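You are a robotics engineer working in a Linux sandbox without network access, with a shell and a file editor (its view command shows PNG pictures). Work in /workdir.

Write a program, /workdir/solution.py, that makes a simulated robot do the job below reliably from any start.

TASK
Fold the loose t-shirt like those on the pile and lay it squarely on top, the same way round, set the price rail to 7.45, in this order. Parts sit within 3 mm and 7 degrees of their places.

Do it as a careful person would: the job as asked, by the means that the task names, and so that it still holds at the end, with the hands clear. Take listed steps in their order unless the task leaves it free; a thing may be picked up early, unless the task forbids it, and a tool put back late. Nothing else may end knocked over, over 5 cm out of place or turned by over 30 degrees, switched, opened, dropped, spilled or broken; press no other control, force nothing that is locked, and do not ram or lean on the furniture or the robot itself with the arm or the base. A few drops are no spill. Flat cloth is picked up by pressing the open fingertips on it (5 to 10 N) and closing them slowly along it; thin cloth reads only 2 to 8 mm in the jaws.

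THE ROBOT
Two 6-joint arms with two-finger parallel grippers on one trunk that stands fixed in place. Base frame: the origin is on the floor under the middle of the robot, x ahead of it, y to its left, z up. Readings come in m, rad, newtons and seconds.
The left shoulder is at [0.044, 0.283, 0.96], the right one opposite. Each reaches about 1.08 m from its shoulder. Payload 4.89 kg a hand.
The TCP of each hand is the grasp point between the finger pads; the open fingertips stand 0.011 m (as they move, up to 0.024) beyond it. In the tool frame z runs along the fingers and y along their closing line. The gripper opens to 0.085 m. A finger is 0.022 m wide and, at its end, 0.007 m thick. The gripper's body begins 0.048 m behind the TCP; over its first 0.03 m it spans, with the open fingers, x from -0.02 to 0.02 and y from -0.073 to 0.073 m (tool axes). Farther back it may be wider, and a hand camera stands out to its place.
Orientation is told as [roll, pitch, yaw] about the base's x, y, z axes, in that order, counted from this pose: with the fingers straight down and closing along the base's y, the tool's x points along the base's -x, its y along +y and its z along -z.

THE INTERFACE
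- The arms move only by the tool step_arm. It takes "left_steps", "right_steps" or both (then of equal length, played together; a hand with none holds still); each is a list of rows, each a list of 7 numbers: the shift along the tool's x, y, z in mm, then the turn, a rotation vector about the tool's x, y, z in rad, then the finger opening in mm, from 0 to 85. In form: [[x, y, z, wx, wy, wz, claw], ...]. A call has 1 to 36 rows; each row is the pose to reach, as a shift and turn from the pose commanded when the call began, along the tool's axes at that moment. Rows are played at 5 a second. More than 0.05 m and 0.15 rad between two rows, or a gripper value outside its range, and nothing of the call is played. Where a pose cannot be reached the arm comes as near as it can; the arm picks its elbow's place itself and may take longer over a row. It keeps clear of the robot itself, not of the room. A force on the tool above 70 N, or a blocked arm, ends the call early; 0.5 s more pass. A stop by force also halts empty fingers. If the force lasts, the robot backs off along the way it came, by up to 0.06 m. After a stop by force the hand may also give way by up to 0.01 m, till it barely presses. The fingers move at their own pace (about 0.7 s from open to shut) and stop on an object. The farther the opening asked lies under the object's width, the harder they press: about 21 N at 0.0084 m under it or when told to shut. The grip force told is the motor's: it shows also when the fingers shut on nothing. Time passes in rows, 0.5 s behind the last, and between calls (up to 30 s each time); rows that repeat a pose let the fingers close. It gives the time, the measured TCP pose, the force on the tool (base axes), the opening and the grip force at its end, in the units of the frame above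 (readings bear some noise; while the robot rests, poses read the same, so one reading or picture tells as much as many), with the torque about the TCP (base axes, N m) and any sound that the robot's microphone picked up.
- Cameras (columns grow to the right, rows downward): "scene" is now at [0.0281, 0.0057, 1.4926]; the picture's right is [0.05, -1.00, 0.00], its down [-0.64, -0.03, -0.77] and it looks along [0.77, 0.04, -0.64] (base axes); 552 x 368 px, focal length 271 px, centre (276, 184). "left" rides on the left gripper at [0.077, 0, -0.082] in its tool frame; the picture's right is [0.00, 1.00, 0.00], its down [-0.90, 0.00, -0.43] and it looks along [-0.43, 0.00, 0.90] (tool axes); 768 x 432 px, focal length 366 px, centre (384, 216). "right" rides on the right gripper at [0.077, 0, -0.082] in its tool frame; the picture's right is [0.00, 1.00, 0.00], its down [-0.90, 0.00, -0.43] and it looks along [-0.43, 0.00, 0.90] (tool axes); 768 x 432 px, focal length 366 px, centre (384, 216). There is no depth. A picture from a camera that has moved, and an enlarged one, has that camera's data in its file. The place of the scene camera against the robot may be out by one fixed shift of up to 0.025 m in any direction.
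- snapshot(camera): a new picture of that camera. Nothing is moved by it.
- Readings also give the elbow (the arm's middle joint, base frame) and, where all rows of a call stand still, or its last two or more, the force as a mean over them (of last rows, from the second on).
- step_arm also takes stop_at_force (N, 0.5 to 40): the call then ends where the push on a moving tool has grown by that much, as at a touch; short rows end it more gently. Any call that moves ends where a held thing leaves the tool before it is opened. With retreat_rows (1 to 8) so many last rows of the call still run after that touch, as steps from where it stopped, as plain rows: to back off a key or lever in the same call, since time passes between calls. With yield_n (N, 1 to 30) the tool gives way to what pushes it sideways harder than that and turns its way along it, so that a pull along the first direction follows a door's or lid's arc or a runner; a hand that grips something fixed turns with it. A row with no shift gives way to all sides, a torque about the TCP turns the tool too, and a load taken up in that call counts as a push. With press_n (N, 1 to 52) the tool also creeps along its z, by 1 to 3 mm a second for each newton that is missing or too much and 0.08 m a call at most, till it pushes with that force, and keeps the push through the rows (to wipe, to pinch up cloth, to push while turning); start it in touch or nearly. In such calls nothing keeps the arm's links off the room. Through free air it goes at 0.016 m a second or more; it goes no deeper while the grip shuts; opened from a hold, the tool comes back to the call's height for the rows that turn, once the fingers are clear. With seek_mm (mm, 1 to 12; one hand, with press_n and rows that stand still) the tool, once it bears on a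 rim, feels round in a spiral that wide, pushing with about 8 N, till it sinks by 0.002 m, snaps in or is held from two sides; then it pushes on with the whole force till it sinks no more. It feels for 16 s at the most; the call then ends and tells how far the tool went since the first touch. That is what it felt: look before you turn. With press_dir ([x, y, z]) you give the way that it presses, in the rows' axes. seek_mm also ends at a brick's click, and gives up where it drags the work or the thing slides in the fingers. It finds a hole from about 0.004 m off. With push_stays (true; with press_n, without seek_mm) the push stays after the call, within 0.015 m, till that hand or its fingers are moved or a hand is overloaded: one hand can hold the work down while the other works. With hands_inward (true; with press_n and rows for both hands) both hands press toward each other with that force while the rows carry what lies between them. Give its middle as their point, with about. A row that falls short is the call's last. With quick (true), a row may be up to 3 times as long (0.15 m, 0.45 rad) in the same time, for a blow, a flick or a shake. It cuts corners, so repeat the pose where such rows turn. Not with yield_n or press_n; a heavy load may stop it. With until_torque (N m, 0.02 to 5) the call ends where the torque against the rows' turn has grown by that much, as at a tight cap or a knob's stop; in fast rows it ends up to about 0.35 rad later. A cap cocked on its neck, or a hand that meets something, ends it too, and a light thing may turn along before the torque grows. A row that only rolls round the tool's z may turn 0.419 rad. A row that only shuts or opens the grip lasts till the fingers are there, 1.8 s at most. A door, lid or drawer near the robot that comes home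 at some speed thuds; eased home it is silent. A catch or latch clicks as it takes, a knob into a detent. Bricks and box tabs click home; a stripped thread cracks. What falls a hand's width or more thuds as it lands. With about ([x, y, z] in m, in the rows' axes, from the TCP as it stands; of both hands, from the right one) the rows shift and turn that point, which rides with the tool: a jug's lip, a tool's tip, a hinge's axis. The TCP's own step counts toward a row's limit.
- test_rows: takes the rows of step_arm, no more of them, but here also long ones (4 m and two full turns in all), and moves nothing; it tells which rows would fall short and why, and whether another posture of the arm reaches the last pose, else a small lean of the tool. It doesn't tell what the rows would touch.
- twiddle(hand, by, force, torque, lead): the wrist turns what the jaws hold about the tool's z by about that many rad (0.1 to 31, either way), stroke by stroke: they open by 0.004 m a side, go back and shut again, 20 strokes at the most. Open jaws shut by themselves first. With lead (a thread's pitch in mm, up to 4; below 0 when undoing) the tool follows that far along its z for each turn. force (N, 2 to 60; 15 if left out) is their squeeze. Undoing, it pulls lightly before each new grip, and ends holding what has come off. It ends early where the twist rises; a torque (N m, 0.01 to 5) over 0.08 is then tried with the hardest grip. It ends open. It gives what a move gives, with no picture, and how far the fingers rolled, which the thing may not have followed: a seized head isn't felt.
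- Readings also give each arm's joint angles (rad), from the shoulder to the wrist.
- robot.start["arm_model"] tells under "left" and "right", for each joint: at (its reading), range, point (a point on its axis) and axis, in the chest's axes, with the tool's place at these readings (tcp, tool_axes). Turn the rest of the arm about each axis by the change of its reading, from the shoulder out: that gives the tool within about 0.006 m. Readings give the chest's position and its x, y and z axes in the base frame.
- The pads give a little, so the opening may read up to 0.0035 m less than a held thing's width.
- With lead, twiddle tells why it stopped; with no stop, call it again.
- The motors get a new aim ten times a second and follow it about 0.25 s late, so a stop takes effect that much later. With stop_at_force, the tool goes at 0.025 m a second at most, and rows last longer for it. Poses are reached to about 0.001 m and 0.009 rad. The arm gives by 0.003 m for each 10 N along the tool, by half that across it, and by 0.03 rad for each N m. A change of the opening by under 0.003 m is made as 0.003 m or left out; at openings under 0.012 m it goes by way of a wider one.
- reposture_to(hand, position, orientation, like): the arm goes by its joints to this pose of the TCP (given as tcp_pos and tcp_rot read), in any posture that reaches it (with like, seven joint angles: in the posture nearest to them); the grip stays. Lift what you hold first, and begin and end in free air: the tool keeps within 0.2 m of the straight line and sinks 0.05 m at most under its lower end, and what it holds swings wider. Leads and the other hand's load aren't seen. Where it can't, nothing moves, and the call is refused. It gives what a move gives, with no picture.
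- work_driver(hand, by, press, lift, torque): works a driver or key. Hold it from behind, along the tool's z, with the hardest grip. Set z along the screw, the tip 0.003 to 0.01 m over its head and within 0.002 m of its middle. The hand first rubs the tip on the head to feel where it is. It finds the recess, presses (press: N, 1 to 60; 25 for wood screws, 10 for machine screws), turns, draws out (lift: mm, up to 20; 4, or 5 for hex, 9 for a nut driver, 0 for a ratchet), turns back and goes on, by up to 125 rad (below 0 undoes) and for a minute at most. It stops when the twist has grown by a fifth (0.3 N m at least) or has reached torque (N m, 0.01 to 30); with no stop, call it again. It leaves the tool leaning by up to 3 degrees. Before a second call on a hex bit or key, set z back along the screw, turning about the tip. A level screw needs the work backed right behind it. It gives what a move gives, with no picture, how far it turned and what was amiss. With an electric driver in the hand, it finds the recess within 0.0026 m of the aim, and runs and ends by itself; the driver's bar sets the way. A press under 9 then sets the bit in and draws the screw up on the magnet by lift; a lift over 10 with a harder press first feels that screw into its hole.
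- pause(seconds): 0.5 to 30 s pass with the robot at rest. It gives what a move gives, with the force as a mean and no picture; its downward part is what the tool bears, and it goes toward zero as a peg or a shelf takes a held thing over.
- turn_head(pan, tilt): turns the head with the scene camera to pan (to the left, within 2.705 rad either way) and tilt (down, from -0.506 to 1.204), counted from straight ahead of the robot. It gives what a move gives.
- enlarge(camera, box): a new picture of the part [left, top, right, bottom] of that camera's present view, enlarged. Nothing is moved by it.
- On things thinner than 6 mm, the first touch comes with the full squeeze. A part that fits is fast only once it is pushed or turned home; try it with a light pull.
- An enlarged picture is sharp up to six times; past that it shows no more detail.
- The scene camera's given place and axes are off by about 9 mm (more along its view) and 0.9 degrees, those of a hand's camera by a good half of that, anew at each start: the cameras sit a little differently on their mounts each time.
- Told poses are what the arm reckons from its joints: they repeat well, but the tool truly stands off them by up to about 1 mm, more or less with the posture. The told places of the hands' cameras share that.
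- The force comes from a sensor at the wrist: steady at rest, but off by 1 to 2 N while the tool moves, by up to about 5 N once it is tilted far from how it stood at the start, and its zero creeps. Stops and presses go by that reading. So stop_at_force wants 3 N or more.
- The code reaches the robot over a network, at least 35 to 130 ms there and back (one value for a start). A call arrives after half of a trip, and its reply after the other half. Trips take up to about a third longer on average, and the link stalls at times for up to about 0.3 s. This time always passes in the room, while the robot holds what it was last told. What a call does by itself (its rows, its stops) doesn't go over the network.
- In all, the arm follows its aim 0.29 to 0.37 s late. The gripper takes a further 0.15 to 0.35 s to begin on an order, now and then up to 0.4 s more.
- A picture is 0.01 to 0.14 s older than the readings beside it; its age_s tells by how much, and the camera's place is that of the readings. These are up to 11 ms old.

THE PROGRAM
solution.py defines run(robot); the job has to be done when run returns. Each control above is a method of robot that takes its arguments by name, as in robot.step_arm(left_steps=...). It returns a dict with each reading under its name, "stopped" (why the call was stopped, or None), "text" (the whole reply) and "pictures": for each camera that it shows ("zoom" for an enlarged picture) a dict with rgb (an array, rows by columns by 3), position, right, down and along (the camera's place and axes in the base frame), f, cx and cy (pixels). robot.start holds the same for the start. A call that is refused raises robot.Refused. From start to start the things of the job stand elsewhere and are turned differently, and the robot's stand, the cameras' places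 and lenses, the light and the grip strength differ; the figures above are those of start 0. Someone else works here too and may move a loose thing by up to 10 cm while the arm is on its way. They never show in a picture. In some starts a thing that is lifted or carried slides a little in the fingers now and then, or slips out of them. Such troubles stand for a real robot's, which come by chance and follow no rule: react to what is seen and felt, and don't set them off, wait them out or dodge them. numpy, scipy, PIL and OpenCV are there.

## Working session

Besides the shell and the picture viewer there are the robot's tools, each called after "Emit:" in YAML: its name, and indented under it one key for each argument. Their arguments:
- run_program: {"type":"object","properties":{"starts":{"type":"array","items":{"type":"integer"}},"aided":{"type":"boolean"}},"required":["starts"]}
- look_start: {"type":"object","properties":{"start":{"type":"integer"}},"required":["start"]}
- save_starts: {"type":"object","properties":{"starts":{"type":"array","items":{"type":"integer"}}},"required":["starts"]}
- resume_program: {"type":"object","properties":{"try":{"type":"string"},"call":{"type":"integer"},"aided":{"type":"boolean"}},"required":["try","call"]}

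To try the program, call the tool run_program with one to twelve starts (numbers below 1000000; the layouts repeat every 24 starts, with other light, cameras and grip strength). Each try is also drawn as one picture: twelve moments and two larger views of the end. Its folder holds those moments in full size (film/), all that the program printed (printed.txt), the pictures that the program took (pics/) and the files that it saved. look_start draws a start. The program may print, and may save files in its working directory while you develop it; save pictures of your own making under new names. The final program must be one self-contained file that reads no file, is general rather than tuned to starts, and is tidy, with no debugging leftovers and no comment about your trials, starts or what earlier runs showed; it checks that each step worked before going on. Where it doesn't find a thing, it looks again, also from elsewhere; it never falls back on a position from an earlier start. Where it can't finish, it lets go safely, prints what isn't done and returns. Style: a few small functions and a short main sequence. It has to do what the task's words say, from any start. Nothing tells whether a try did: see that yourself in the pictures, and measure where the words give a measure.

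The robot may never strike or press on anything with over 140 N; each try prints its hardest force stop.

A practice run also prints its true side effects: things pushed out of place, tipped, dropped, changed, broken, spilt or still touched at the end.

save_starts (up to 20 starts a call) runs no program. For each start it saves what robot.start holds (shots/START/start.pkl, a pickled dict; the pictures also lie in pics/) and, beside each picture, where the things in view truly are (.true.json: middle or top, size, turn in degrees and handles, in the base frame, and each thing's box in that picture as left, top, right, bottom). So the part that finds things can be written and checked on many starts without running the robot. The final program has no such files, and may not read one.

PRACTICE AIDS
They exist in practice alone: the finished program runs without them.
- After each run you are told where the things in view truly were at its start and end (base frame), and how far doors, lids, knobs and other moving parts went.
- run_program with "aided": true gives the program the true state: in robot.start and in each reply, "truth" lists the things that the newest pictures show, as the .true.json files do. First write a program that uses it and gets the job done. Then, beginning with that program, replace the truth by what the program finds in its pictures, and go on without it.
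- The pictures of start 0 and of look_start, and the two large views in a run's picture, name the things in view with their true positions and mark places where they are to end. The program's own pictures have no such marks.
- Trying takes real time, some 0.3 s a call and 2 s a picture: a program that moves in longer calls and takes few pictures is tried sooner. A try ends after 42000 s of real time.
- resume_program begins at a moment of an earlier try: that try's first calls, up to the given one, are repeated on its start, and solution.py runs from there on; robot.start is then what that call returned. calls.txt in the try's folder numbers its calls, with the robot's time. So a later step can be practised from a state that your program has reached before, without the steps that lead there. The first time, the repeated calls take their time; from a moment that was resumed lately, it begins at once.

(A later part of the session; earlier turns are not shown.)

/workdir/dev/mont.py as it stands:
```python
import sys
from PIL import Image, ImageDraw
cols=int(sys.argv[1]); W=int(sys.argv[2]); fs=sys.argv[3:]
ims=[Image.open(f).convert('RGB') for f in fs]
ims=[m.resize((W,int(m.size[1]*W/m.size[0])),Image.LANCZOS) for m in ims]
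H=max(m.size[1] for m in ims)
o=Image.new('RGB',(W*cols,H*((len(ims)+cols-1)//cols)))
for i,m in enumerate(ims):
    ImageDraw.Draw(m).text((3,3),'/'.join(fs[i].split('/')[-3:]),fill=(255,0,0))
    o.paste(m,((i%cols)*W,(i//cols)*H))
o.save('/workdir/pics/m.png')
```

View /workdir/pics/m.png

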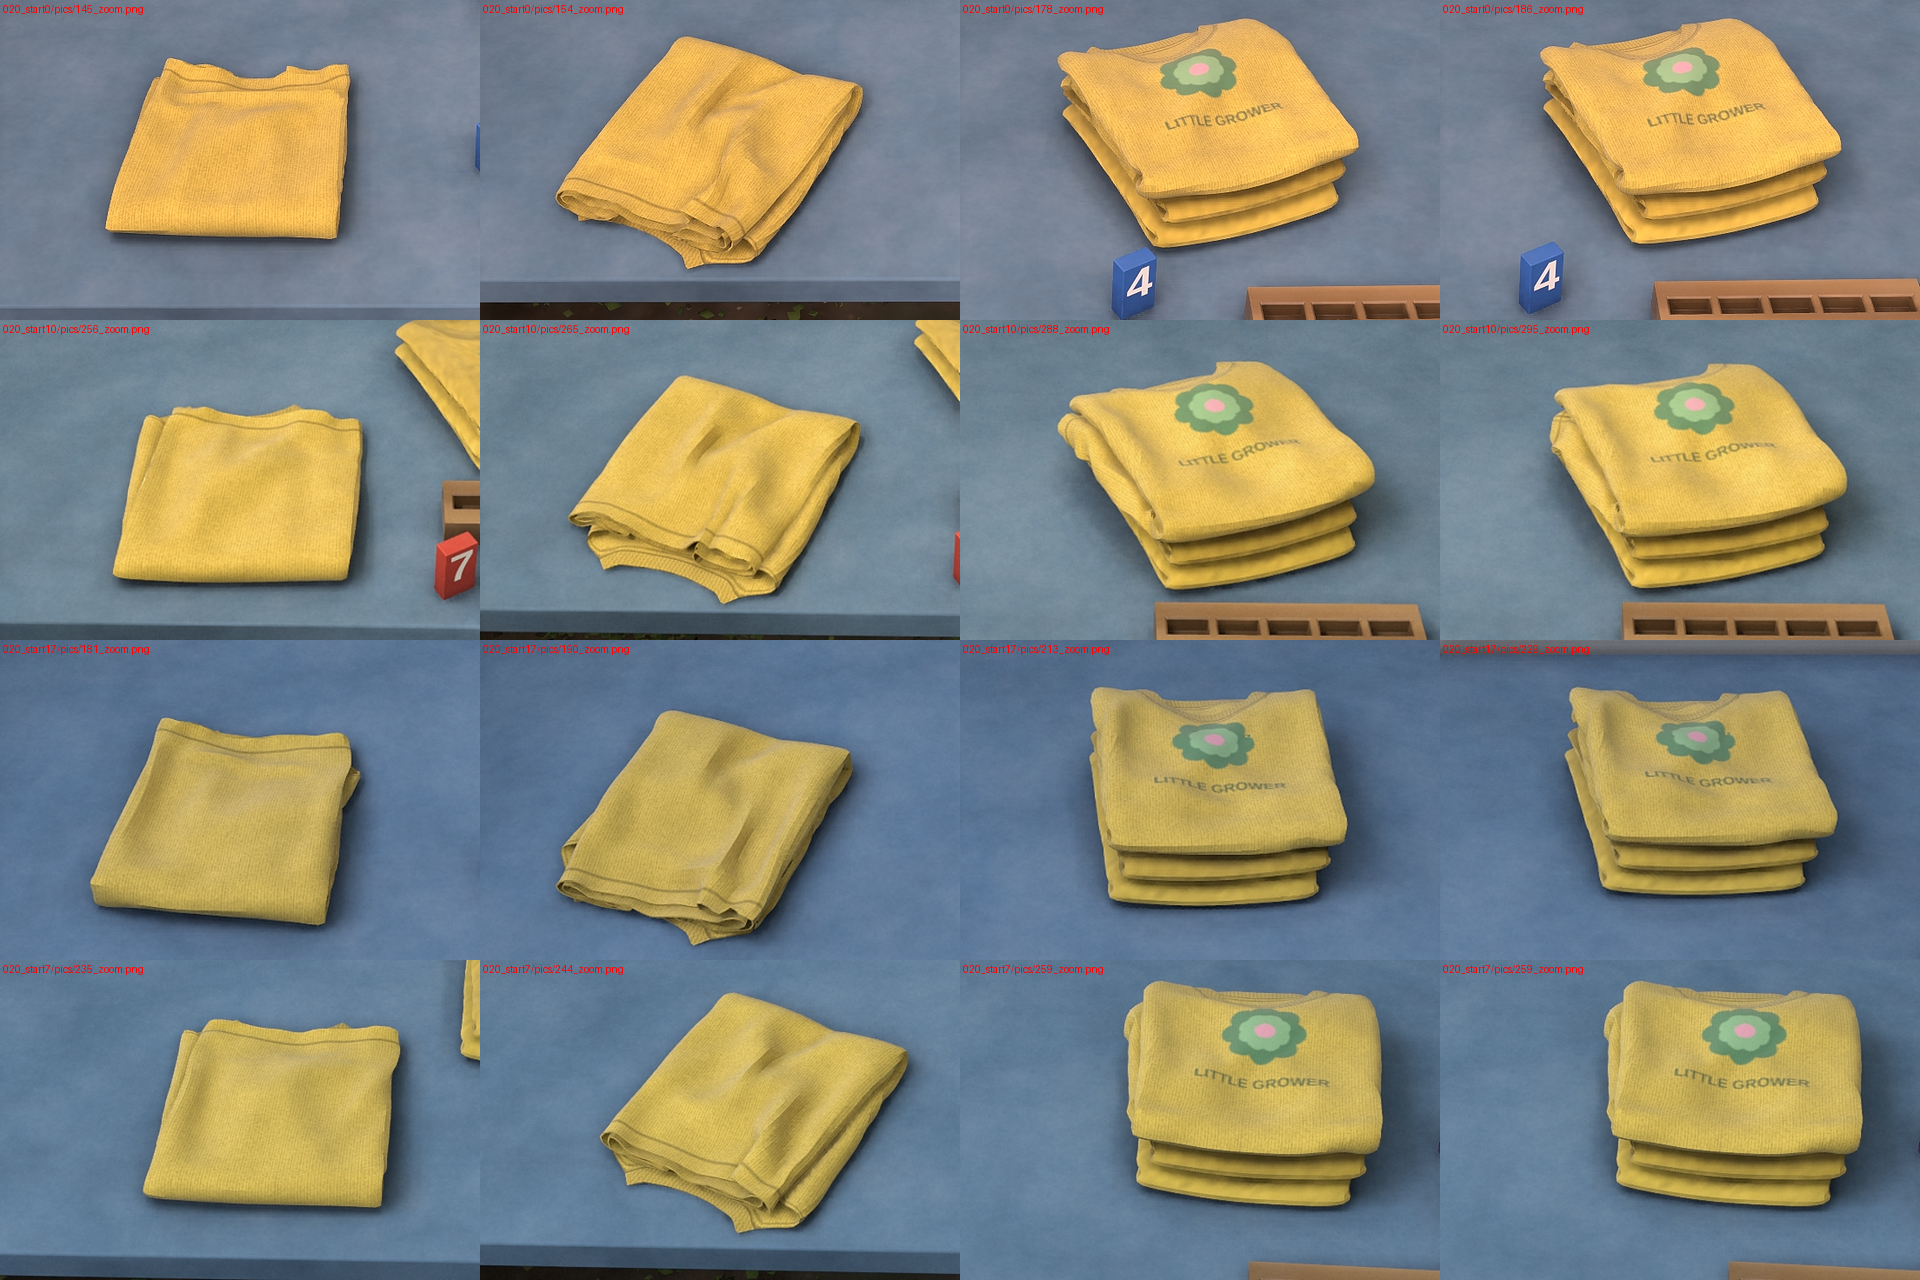

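```bash
cd /workdir && for s in 0 10 17 7 18; do echo == $s; grep -A1 -E "^(find_shirt|find_crease|find_pile|bring_pile)" runs/020_start$s/printed.txt | grep -v -E "^(--|home_in|holds)" | cut -c1-200; done; ls runs/020_start1/pics | grep zoom | grep png | tr '\n' ' '
```

```text
== 0
find_pile -> (0.945 -0.195 30.0) t=37 
find_shirt -> open 0.7mm (0.633 0.228 2.3) t=106 
find_shirt -> half 3.9mm (0.634 0.230 2.5) t=128 
find_shirt -> half 2.8mm (0.665 0.113 14.7) t=142 
find_shirt -> strip 4.5mm (0.668 0.112 14.0) t=163 
      true corners [[-7, -89], [409, -87], [410, 91], [-6, 84]] own [[0, -31], [2, 24], [343, -26], [325, 27]] neck [416, -9] z 0.002 top 0.032
find_shirt -> strip 3.7mm (0.568 0.140 3.4) t=179 
      true corners [[-5, -79], [422, -91], [423, 89], [6, 89]] own [[1, -27], [7, 33], [355, -28], [338, 26]] neck [430, -10] z 0.002 top 0.032
find_shirt -> strip 3.7mm (0.568 0.141 3.2) t=192 
      true corners [[-5, -79], [422, -91], [423, 89], [6, 89]] own [[1, -26], [10, 32], [355, -28], [337, 26]] neck [430, -10] z 0.002 top 0.032
find_shirt -> strip 3.8mm (0.567 0.141 3.1) t=204 
      true corners [[-4, -78], [423, -91], [424, 90], [8, 89]] own [[2, -26], [11, 33], [356, -28], [338, 26]] neck [430, -10] z 0.002 top 0.032
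find_shirt -> strip 3.9mm (0.568 0.143 2.9) t=215 
      true corners [[-5, -79], [422, -91], [422, 90], [6, 88]] own [[1, -26], [10, 32], [355, -28], [337, 26]] neck [429, -10] z 0.002 top 0.032
find_shirt -> packet 5.2mm (0.780 0.157 -0.9) t=242 
      true corners [[-113, -97], [95, -94], [83, 92], [-114, 93]] own [[97, -44], [92, 28], [17, -27], [-1, 28]] neck [91, -9] z 0.002 top 0.033
find_shirt -> packet 6.8mm (0.747 0.199 159.8) t=259 
      true corners [[-88, 98], [-99, -85], [112, -86], [108, 92]] own [[116, -42], [112, 29], [36, -22], [21, 34]] neck [111, -8] z 0.002 top 0.040
find_pile -> (0.945 -0.195 30.1) t=259 
find_pile -> (0.947 -0.134 21.4) t=273 
bring_pile_near -> (0.945 -0.195 30.1) (0.947 -0.134 21.4) t=273 
find_crease -> (0.844 0.163 -23.9) t=273 
      true corners [[-9, -98], [-10, 86], [-220, 73], [-205, -105]] own [[-221, 29], [-213, -41], [-140, 14], [-122, -40]] neck [-214, -5] z 0.002 top 0.040
find_pile -> (0.952 -0.136 22.5) t=309 
      true corners [[-113, -88], [92, -107], [100, 88], [-98, 98]] own [[86, 58], [77, -48], [34, 6], [28, -29]] neck [107, -9] z 0.043 top 0.079
find_pile -> (0.947 -0.200 18.4) t=323 
      true corners [[-111, -89], [95, -104], [98, 91], [-100, 96]] own [[85, 61], [78, -46], [34, 7], [29, -28]] neck [107, -7] z 0.043 top 0.079
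== 10
find_pile -> (0.953 -0.142 23.2) t=35 
find_shirt -> open 1.2mm (0.695 0.384 -8.9) t=280 
find_shirt -> open 2.2mm (0.699 0.320 -4.6) t=294 
find_shirt -> open 1.5mm (0.692 0.241 3.0) t=308 
find_shirt -> half 3.7mm (0.694 0.242 2.3) t=331 
find_shirt -> half 2.9mm (0.718 0.119 14.8) t=346 
find_shirt -> strip 5.1mm (0.721 0.118 13.4) t=368 
      true corners [[-5, -90], [414, -82], [412, 86], [-8, 88]] own [[-1, -27], [-3, 26], [341, -30], [332, 30]] neck [417, -3] z 0.002 top 0.045
find_shirt -> strip 2.7mm (0.605 0.102 4.4) t=382 
      true corners [[6, -89], [434, -87], [430, 86], [17, 80]] own [[9, -34], [11, 27], [361, -33], [350, 26]] neck [438, -6] z 0.002 top 0.046
find_shirt -> strip 2.9mm (0.604 0.099 4.9) t=396 
      true corners [[10, -92], [435, -87], [433, 85], [20, 81]] own [[12, -38], [15, 30], [362, -33], [352, 26]] neck [439, -6] z 0.002 top 0.046
find_shirt -> strip 3.2mm (0.604 0.099 4.9) t=410 
      true corners [[12, -95], [435, -87], [433, 86], [20, 82]] own [[15, -41], [16, 30], [363, -33], [352, 26]] neck [439, -6] z 0.002 top 0.046
find_shirt -> strip 3.3mm (0.603 0.098 5.0) t=424 
      true corners [[12, -97], [436, -87], [434, 86], [21, 80]] own [[15, -43], [16, 30], [363, -33], [352, 26]] neck [440, -6] z 0.002 top 0.046
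find_shirt -> packet 6.3mm (0.806 0.109 -0.4) t=450 
      true corners [[-116, -97], [79, -103], [84, 100], [-120, 93]] own [[81, -52], [84, 23], [19, -27], [7, 38]] neck [95, 11] z 0.002 top 0.034
find_shirt -> packet 5.8mm (0.796 0.147 163.2) t=469 
      true corners [[-95, 99], [-108, -84], [89, -102], [108, 95]] own [[93, -53], [98, 19], [33, -26], [25, 39]] neck [112, 4] z 0.002 top 0.033
find_pile -> (0.952 -0.142 23.0) t=469 
find_pile -> (0.953 -0.119 20.5) t=482 
bring_pile_near -> (0.952 -0.142 23.0) (0.953 -0.119 20.5) t=482 
find_crease -> (0.902 0.113 -22.0) t=482 
      true corners [[-7, -100], [-12, 84], [-209, 84], [-210, -113]] own [[-209, 35], [-208, -37], [-146, 14], [-133, -51]] neck [-223, -24] z 0.002 top 0.033
find_pile -> (0.958 -0.118 25.7) t=516 
      true corners [[-107, -90], [101, -111], [118, 74], [-93, 97]] own [[88, 88], [66, -41], [39, 8], [60, -28]] neck [115, -26] z 0.038 top 0.076
find_pile -> (0.960 -0.128 18.7) t=532 
      true corners [[-106, -91], [103, -109], [117, 77], [-94, 97]] own [[85, 92], [67, -40], [39, 9], [60, -26]] neck [115, -23] z 0.036 top 0.075
== 17
find_pile -> (1.029 -0.228 2.7) t=37 
find_shirt -> open 0.7mm (0.642 0.285 -8.2) t=166 
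find_shirt -> open 1.2mm (0.634 0.240 -4.1) t=180 
find_shirt -> open 1.1mm (0.628 0.213 -1.7) t=192 
find_shirt -> half 5.9mm (0.632 0.212 -0.4) t=214 
find_shirt -> half 3.6mm (0.656 0.098 10.9) t=228 
find_shirt -> strip 3.9mm (0.658 0.095 12.1) t=250 
      true corners [[-9, -88], [402, -84], [415, 89], [-5, 89]] own [[-3, -21], [-1, 25], [327, -48], [335, 19]] neck [419, 2] z 0.002 top 0.037
find_shirt -> strip 3.1mm (0.565 0.147 -0.8) t=263 
      true corners [[409, -90], [428, 87], [6, 90], [12, -83]] own [[8, -20], [6, 29], [338, -51], [347, 16]] neck [431, -4] z 0.002 top 0.036
find_shirt -> packet 6.2mm (0.778 0.157 -5.5) t=289 
      true corners [[89, -83], [86, 86], [-115, 91], [-120, -94]] own [[87, -26], [85, 27], [-12, -54], [-2, 12]] neck [80, -10] z 0.002 top 0.035
find_shirt -> packet 8.9mm (0.770 0.205 164.0) t=305 
      true corners [[-76, 99], [-90, -83], [121, -77], [119, 89]] own [[122, -24], [120, 32], [20, -49], [33, 18]] neck [114, -7] z 0.002 top 0.034
find_pile -> (1.030 -0.228 2.5) t=305 
find_pile -> (0.960 -0.075 3.6) t=320 
bring_pile_near -> (1.030 -0.228 2.5) (0.960 -0.075 3.6) t=320 
find_crease -> (0.865 0.175 -18.8) t=320 
      true corners [[-19, -97], [-14, 85], [-225, 69], [-215, -97]] own [[-223, 16], [-218, -40], [-123, 46], [-133, -22]] neck [-215, -1] z 0.002 top 0.034
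find_pile -> (0.967 -0.076 3.3) t=355 
      true corners [[-108, -96], [96, -107], [95, 89], [-102, 85]] own [[94, 59], [90, -58], [28, 34], [40, -19]] neck [106, -8] z 0.042 top 0.081
find_pile -> (1.000 -0.166 3.0) t=370 
      true corners [[-109, -94], [94, -106], [96, 89], [-102, 87]] own [[93, 58], [88, -58], [28, 35], [38, -18]] neck [106, -8] z 0.042 top 0.081
find_pile -> (1.031 -0.237 4.4) t=384 
      true corners [[-112, -90], [91, -106], [96, 90], [-100, 91]] own [[94, 59], [87, -57], [28, 37], [38, -17]] neck [105, -8] z 0.042 top 0.081
== 7
find_pile -> (0.921 -0.096 -5.1) t=35 
find_shirt -> open 0.9mm (0.658 0.341 -1.2) t=241 
find_shirt -> open 1.7mm (0.660 0.329 -0.8) t=253 
find_shirt -> open 1.5mm (0.651 0.261 5.2) t=267 
find_shirt -> half 6.7mm (0.649 0.264 5.0) t=288 
find_shirt -> half 4.0mm (0.676 0.134 17.9) t=302 
find_shirt -> strip 4.6mm (0.673 0.139 16.6) t=325 
      true corners [[-3, -94], [406, -87], [407, 91], [-4, 93]] own [[1, -25], [3, 28], [347, -29], [331, 23]] neck [413, 0] z 0.002 top 0.036
find_shirt -> strip 3.5mm (0.561 0.141 5.0) t=337 
      true corners [[11, -88], [422, -93], [427, 86], [24, 91]] own [[14, -22], [18, 31], [362, -29], [348, 22]] neck [431, -4] z 0.002 top 0.035
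find_shirt -> strip 3.4mm (0.562 0.140 5.1) t=348 
      true corners [[11, -88], [420, -92], [426, 87], [24, 91]] own [[14, -22], [17, 31], [360, -28], [347, 23]] neck [430, -4] z 0.002 top 0.035
find_shirt -> strip 3.3mm (0.563 0.140 5.1) t=362 
      true corners [[11, -88], [420, -93], [426, 87], [24, 91]] own [[13, -22], [17, 31], [360, -28], [347, 22]] neck [430, -4] z 0.002 top 0.035
find_shirt -> strip 3.5mm (0.563 0.139 5.2) t=375 
      true corners [[10, -88], [420, -93], [426, 86], [25, 92]] own [[13, -22], [17, 31], [360, -28], [347, 22]] neck [430, -4] z 0.002 top 0.035
find_shirt -> packet 6.4mm (0.764 0.156 -1.2) t=401 
      true corners [[-118, -96], [79, -98], [83, 95], [-117, 92]] own [[84, -35], [82, 15], [20, -22], [6, 30]] neck [89, 4] z 0.002 top 0.032
find_shirt -> packet 7.0mm (0.752 0.194 158.7) t=417 
      true corners [[-91, 99], [-105, -84], [100, -91], [110, 92]] own [[102, -39], [103, 15], [39, -22], [29, 33]] neck [111, 1] z 0.002 top 0.039
find_pile -> (0.921 -0.096 -5.2) t=417 
bring_pile_near -> (0.921 -0.096 -5.2) (0.921 -0.096 -5.2) t=417 
find_crease -> (0.851 0.154 -24.8) t=417 
      true corners [[-10, -98], [-7, 85], [-212, 80], [-211, -104]] own [[-211, 27], [-208, -26], [-147, 15], [-133, -39]] neck [-217, -13] z 0.002 top 0.039
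find_pile -> (0.929 -0.096 -4.0) t=452 
      true corners [[105, -100], [97, 90], [-105, 89], [-104, -98]] own [[81, 83], [71, -39], [36, 12], [40, -27]] neck [108, -10] z 0.042 top 0.074
== 18
find_pile -> (0.970 -0.271 -33.5) t=37 
find_shirt -> open 0.8mm (0.646 0.297 -4.6) t=150 
find_shirt -> open 1.3mm (0.639 0.257 -0.9) t=166 
find_shirt -> open 1.2mm (0.639 0.257 -1.0) t=178 
find_shirt -> open 1.1mm (0.637 0.240 0.4) t=193 
find_shirt -> open 1.3mm (0.637 0.238 0.6) t=206 
find_shirt -> half 6.3mm (0.640 0.233 2.3) t=229 
find_shirt -> half 4.5mm (0.663 0.112 14.1) t=243 
find_shirt -> strip 5.7mm (0.664 0.115 13.2) t=266 
      true corners [[-7, -90], [404, -69], [407, 83], [-6, 84]] own [[-4, -26], [1, 16], [349, -28], [329, 17]] neck [407, 7] z 0.002 top 0.043
find_shirt -> strip 4.0mm (0.565 0.140 3.4) t=279 
      true corners [[6, -81], [443, -65], [426, 87], [11, 89]] own [[4, -19], [11, 28], [357, -48], [349, 12]] neck [431, -10] z 0.002 top 0.035
find_shirt -> strip 4.1mm (0.567 0.145 2.8) t=291 
      true corners [[5, -80], [441, -64], [422, 87], [11, 90]] own [[2, -18], [11, 27], [355, -49], [347, 11]] neck [429, -10] z 0.002 top 0.035
find_shirt -> packet 7.6mm (0.777 0.162 -2.7) t=319 
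      true corners [[85, -89], [77, 85], [-120, 88], [-126, -87]] own [[87, -33], [74, 28], [6, -47], [2, 13]] neck [80, -16] z 0.002 top 0.034
find_shirt -> packet 8.6mm (0.756 0.199 163.2) t=336 
      true corners [[-88, 96], [-98, -73], [117, -72], [110, 90]] own [[116, -27], [104, 34], [36, -41], [31, 23]] neck [111, -11] z 0.002 top 0.041
find_pile -> (0.970 -0.271 -33.6) t=336 
find_pile -> (0.968 -0.092 5.1) t=351 
find_pile -> (0.960 -0.076 5.3) t=364 
bring_pile_near -> (0.970 -0.271 -33.6) (0.960 -0.076 5.3) t=364 
find_crease -> (0.855 0.167 -20.2) t=364 
      true corners [[-10, -95], [-11, 75], [-225, 61], [-208, -101]] own [[-222, 16], [-206, -44], [-143, 34], [-134, -29]] neck [-216, 0] z 0.002 top 0.041
find_pile -> (0.969 -0.081 0.9) t=399 
      true corners [[-105, -93], [97, -103], [78, 106], [-111, 80]] own [[82, 96], [88, -49], [38, 25], [44, -18]] neck [104, 4] z 0.039 top 0.082
find_pile -> (0.974 -0.107 -6.2) t=412 
      true corners [[89, -110], [65, 98], [-124, 68], [-113, -105]] own [[70, 89], [79, -57], [27, 17], [35, -27]] neck [93, -2] z 0.039 top 0.082
find_pile -> (0.966 -0.190 -16.8) t=427 
      true corners [[109, -101], [56, 103], [-127, 44], [-92, -125]] own [[62, 94], [93, -52], [31, 16], [44, -27]] neck [99, 4] z 0.038 top 0.079
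find_pile -> (0.951 -0.254 25.3) t=442 
      true corners [[-6, -163], [116, 7], [-50, 109], [-156, -28]] own [[112, -2], [21, -120], [32, -28], [8, -67]] neck [67, -89] z 0.038 top 0.079
find_pile -> (0.920 -0.270 10.2) t=470 
      true corners [[-39, -129], [105, 21], [-47, 116], [-169, -12]] own [[105, 16], [6, -113], [7, -24], [-29, -50]] neck [26, -67] z 0.049 top 0.076
find_pile -> (0.917 -0.269 8.3) t=499 
      true corners [[-31, -131], [108, 23], [-52, 114], [-167, -19]] own [[108, 18], [13, -114], [10, -24], [-24, -52]] neck [31, -68] z 0.049 top 0.076
find_pile -> (0.921 -0.270 10.3) t=527 
      true corners [[-40, -129], [105, 20], [-49, 116], [-166, -8]] own [[105, 16], [5, -113], [5, -23], [-30, -50]] neck [25, -68] z 0.049 top 0.076
004_zoom.png 005_zoom.png 018_zoom.png 025_zoom.png 026_zoom.png 027_zoom.png 028_zoom.png 042_zoom.png 049_zoom.png 065_zoom.png 070_zoom.png 077_zoom.png 092_zoom.png 097_zoom.png 102_zoom.png 116_zoom.png 121_zoom.png 124_zoom.png 129_zoom.png 131_zoom.png 132_zoom.png 133_zoom.png 154_zoom.png 155_zoom.png 156_zoom.png 175_zoom.png 176_zoom.png 177_zoom.png 197_zoom.png 198_zoom.png 199_zoom.png 218_zoom.png 219_zoom.png 220_zoom.png 240_zoom.png 241_zoom.png 
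```

```bash
cd /workdir && grep -E "NOT ARR" runs/020_start18/printed.txt runs/020_start10/printed.txt runs/020_start0/printed.txt runs/020_start17/printed.txt runs/020_start7/printed.txt | grep -v seek | cut -c1-260; grep -n "" runs/020_start18/calls.txt | sed -n '215,262p' | cut -c1-200
```

```text
runs/020_start18/printed.txt:  NOT ARRIVED t=318  {} left want [0.57 0.68 0.26] got [0.589 0.679 0.269] right want [ 0.57 -0.58  0.26] got [ 0.57  -0.58   0.257]
runs/020_start18/printed.txt:  NOT ARRIVED t=404  {} right want [0.992 0.052 0.012] got [0.984 0.056 0.041]
runs/020_start18/printed.txt:  NOT ARRIVED t=405 stopped in row 3 (right hand): the arm was blocked; the commanded pose {} right want [ 0.993 -0.068  0.012] got [0.986 0.052 0.039]
runs/020_start18/printed.txt:  NOT ARRIVED t=406 stopped in row 3 (right hand): the arm was blocked; the commanded pose {} right want [ 0.993 -0.038  0.012] got [0.99  0.005 0.027]
runs/020_start18/printed.txt:  NOT ARRIVED t=446  {} right want [ 0.869 -0.151  0.012] got [ 0.866 -0.151  0.03 ]
runs/020_start18/printed.txt:  NOT ARRIVED t=448 stopped in row 8 (right hand): the force on the tool passed its limit  {} right want [ 0.911 -0.187  0.012] got [ 0.905 -0.18   0.016]
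runs/020_start18/printed.txt:  NOT ARRIVED t=474 stopped in row 13 (right hand): the force on the tool passed its limit {} right want [ 0.758 -0.241  0.012] got [ 0.759 -0.247  0.032]
runs/020_start18/printed.txt:  NOT ARRIVED t=505 stopped in row 9 (right hand): the force on the tool passed its limit  {} right want [ 0.84  -0.241  0.012] got [ 0.805 -0.239  0.017]
runs/020_start18/printed.txt:  NOT ARRIVED t=676 stopped in row 3 (right hand): the held thing left the tool; the comma {} right want [ 0.856 -0.23   0.11 ] got [ 0.857 -0.231  0.109]
runs/020_start10/printed.txt:  NOT ARRIVED t=521  {} right want [0.997 0.038 0.012] got [0.964 0.044 0.126]
runs/020_start10/printed.txt:  NOT ARRIVED t=526 stopped in row 17 (right hand): the arm was blocked (forearm on someth {} right want [ 0.986 -0.016  0.012] got [ 0.99  -0.015  0.039]
runs/020_start10/printed.txt:  NOT ARRIVED t=526  {} right want [0.992 0.014 0.012] got [ 0.991 -0.008  0.045]
runs/020_start0/printed.txt:  NOT ARRIVED t=242  {} left want [0.57 0.68 0.26] got [0.586 0.68  0.267] right want [ 0.57 -0.58  0.26] got [ 0.572 -0.58   0.26 ]
runs/020_start17/printed.txt:  NOT ARRIVED t=289  {} left want [0.57 0.68 0.26] got [0.585 0.679 0.268] right want [ 0.57 -0.58  0.26] got [ 0.571 -0.58   0.257]
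runs/020_start7/printed.txt:  NOT ARRIVED t=88 stopped in row 7 (right hand): the held thing left the tool; the comma {} right want [ 0.786 -0.266  0.049] got [ 0.754 -0.1    0.109]
runs/020_start7/printed.txt:  NOT ARRIVED t=401  {} left want [0.57 0.68 0.26] got [0.585 0.68  0.267] right want [ 0.57 -0.58  0.26] got [ 0.567 -0.581  0.259]
215:215 449.5 s step_arm
216:216 450.9 s step_arm
217:217 454.1 s step_arm
218:218 454.2 s enlarge
219:219 457.7 s step_arm
220:220 457.8 s snapshot
221:221 463.7 s step_arm
222:222 463.8 s snapshot
223:223 467.5 s step_arm
224:224 467.6 s snapshot
225:225 470.5 s step_arm
226:226 470.6 s snapshot
227:227 470.9 s enlarge
228:228 474.5 s step_arm
229:229 477.5 s step_arm
230:230 478.5 s step_arm
231:231 479.9 s step_arm
232:232 482.8 s step_arm
233:233 482.9 s enlarge
234:234 486.4 s step_arm
235:235 486.6 s snapshot
236:236 492.4 s step_arm
237:237 492.5 s snapshot
238:238 496.1 s step_arm
239:239 496.2 s snapshot
240:240 499.1 s step_arm
241:241 499.1 s snapshot
242:242 499.5 s enlarge
243:243 502.9 s step_arm
244:244 505.2 s step_arm
245:245 506.2 s step_arm
246:246 507.6 s step_arm
247:247 510.4 s step_arm
248:248 510.6 s enlarge
249:249 514.1 s step_arm
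250:250 514.2 s snapshot
251:251 520.0 s step_arm
252:252 520.1 s snapshot
253:253 523.8 s step_arm
254:254 523.9 s snapshot
255:255 526.8 s step_arm
256:256 526.9 s snapshot
257:257 527.2 s enlarge
258:258 530.7 s step_arm
259:259 533.5 s step_arm
260:260 534.5 s step_arm
261:261 535.9 s step_arm
262:262 537.9 s step_arm
```

```bash
cd /workdir && python3 dev/mont.py 3 600 runs/020_start1/pics/12[49]_zoom.png runs/020_start1/pics/131_zoom.png runs/020_start1/pics/13[23]_zoom.png runs/020_start18/film.png; ls runs/020_start18/film
```

```text
00_0s.png
01_34s.png
02_79s.png
03_106s.png
04_155s.png
05_223s.png
06_318s.png
07_446s.png
08_621s.png
09_732s.png
10_855s.png
11_964s.png
```

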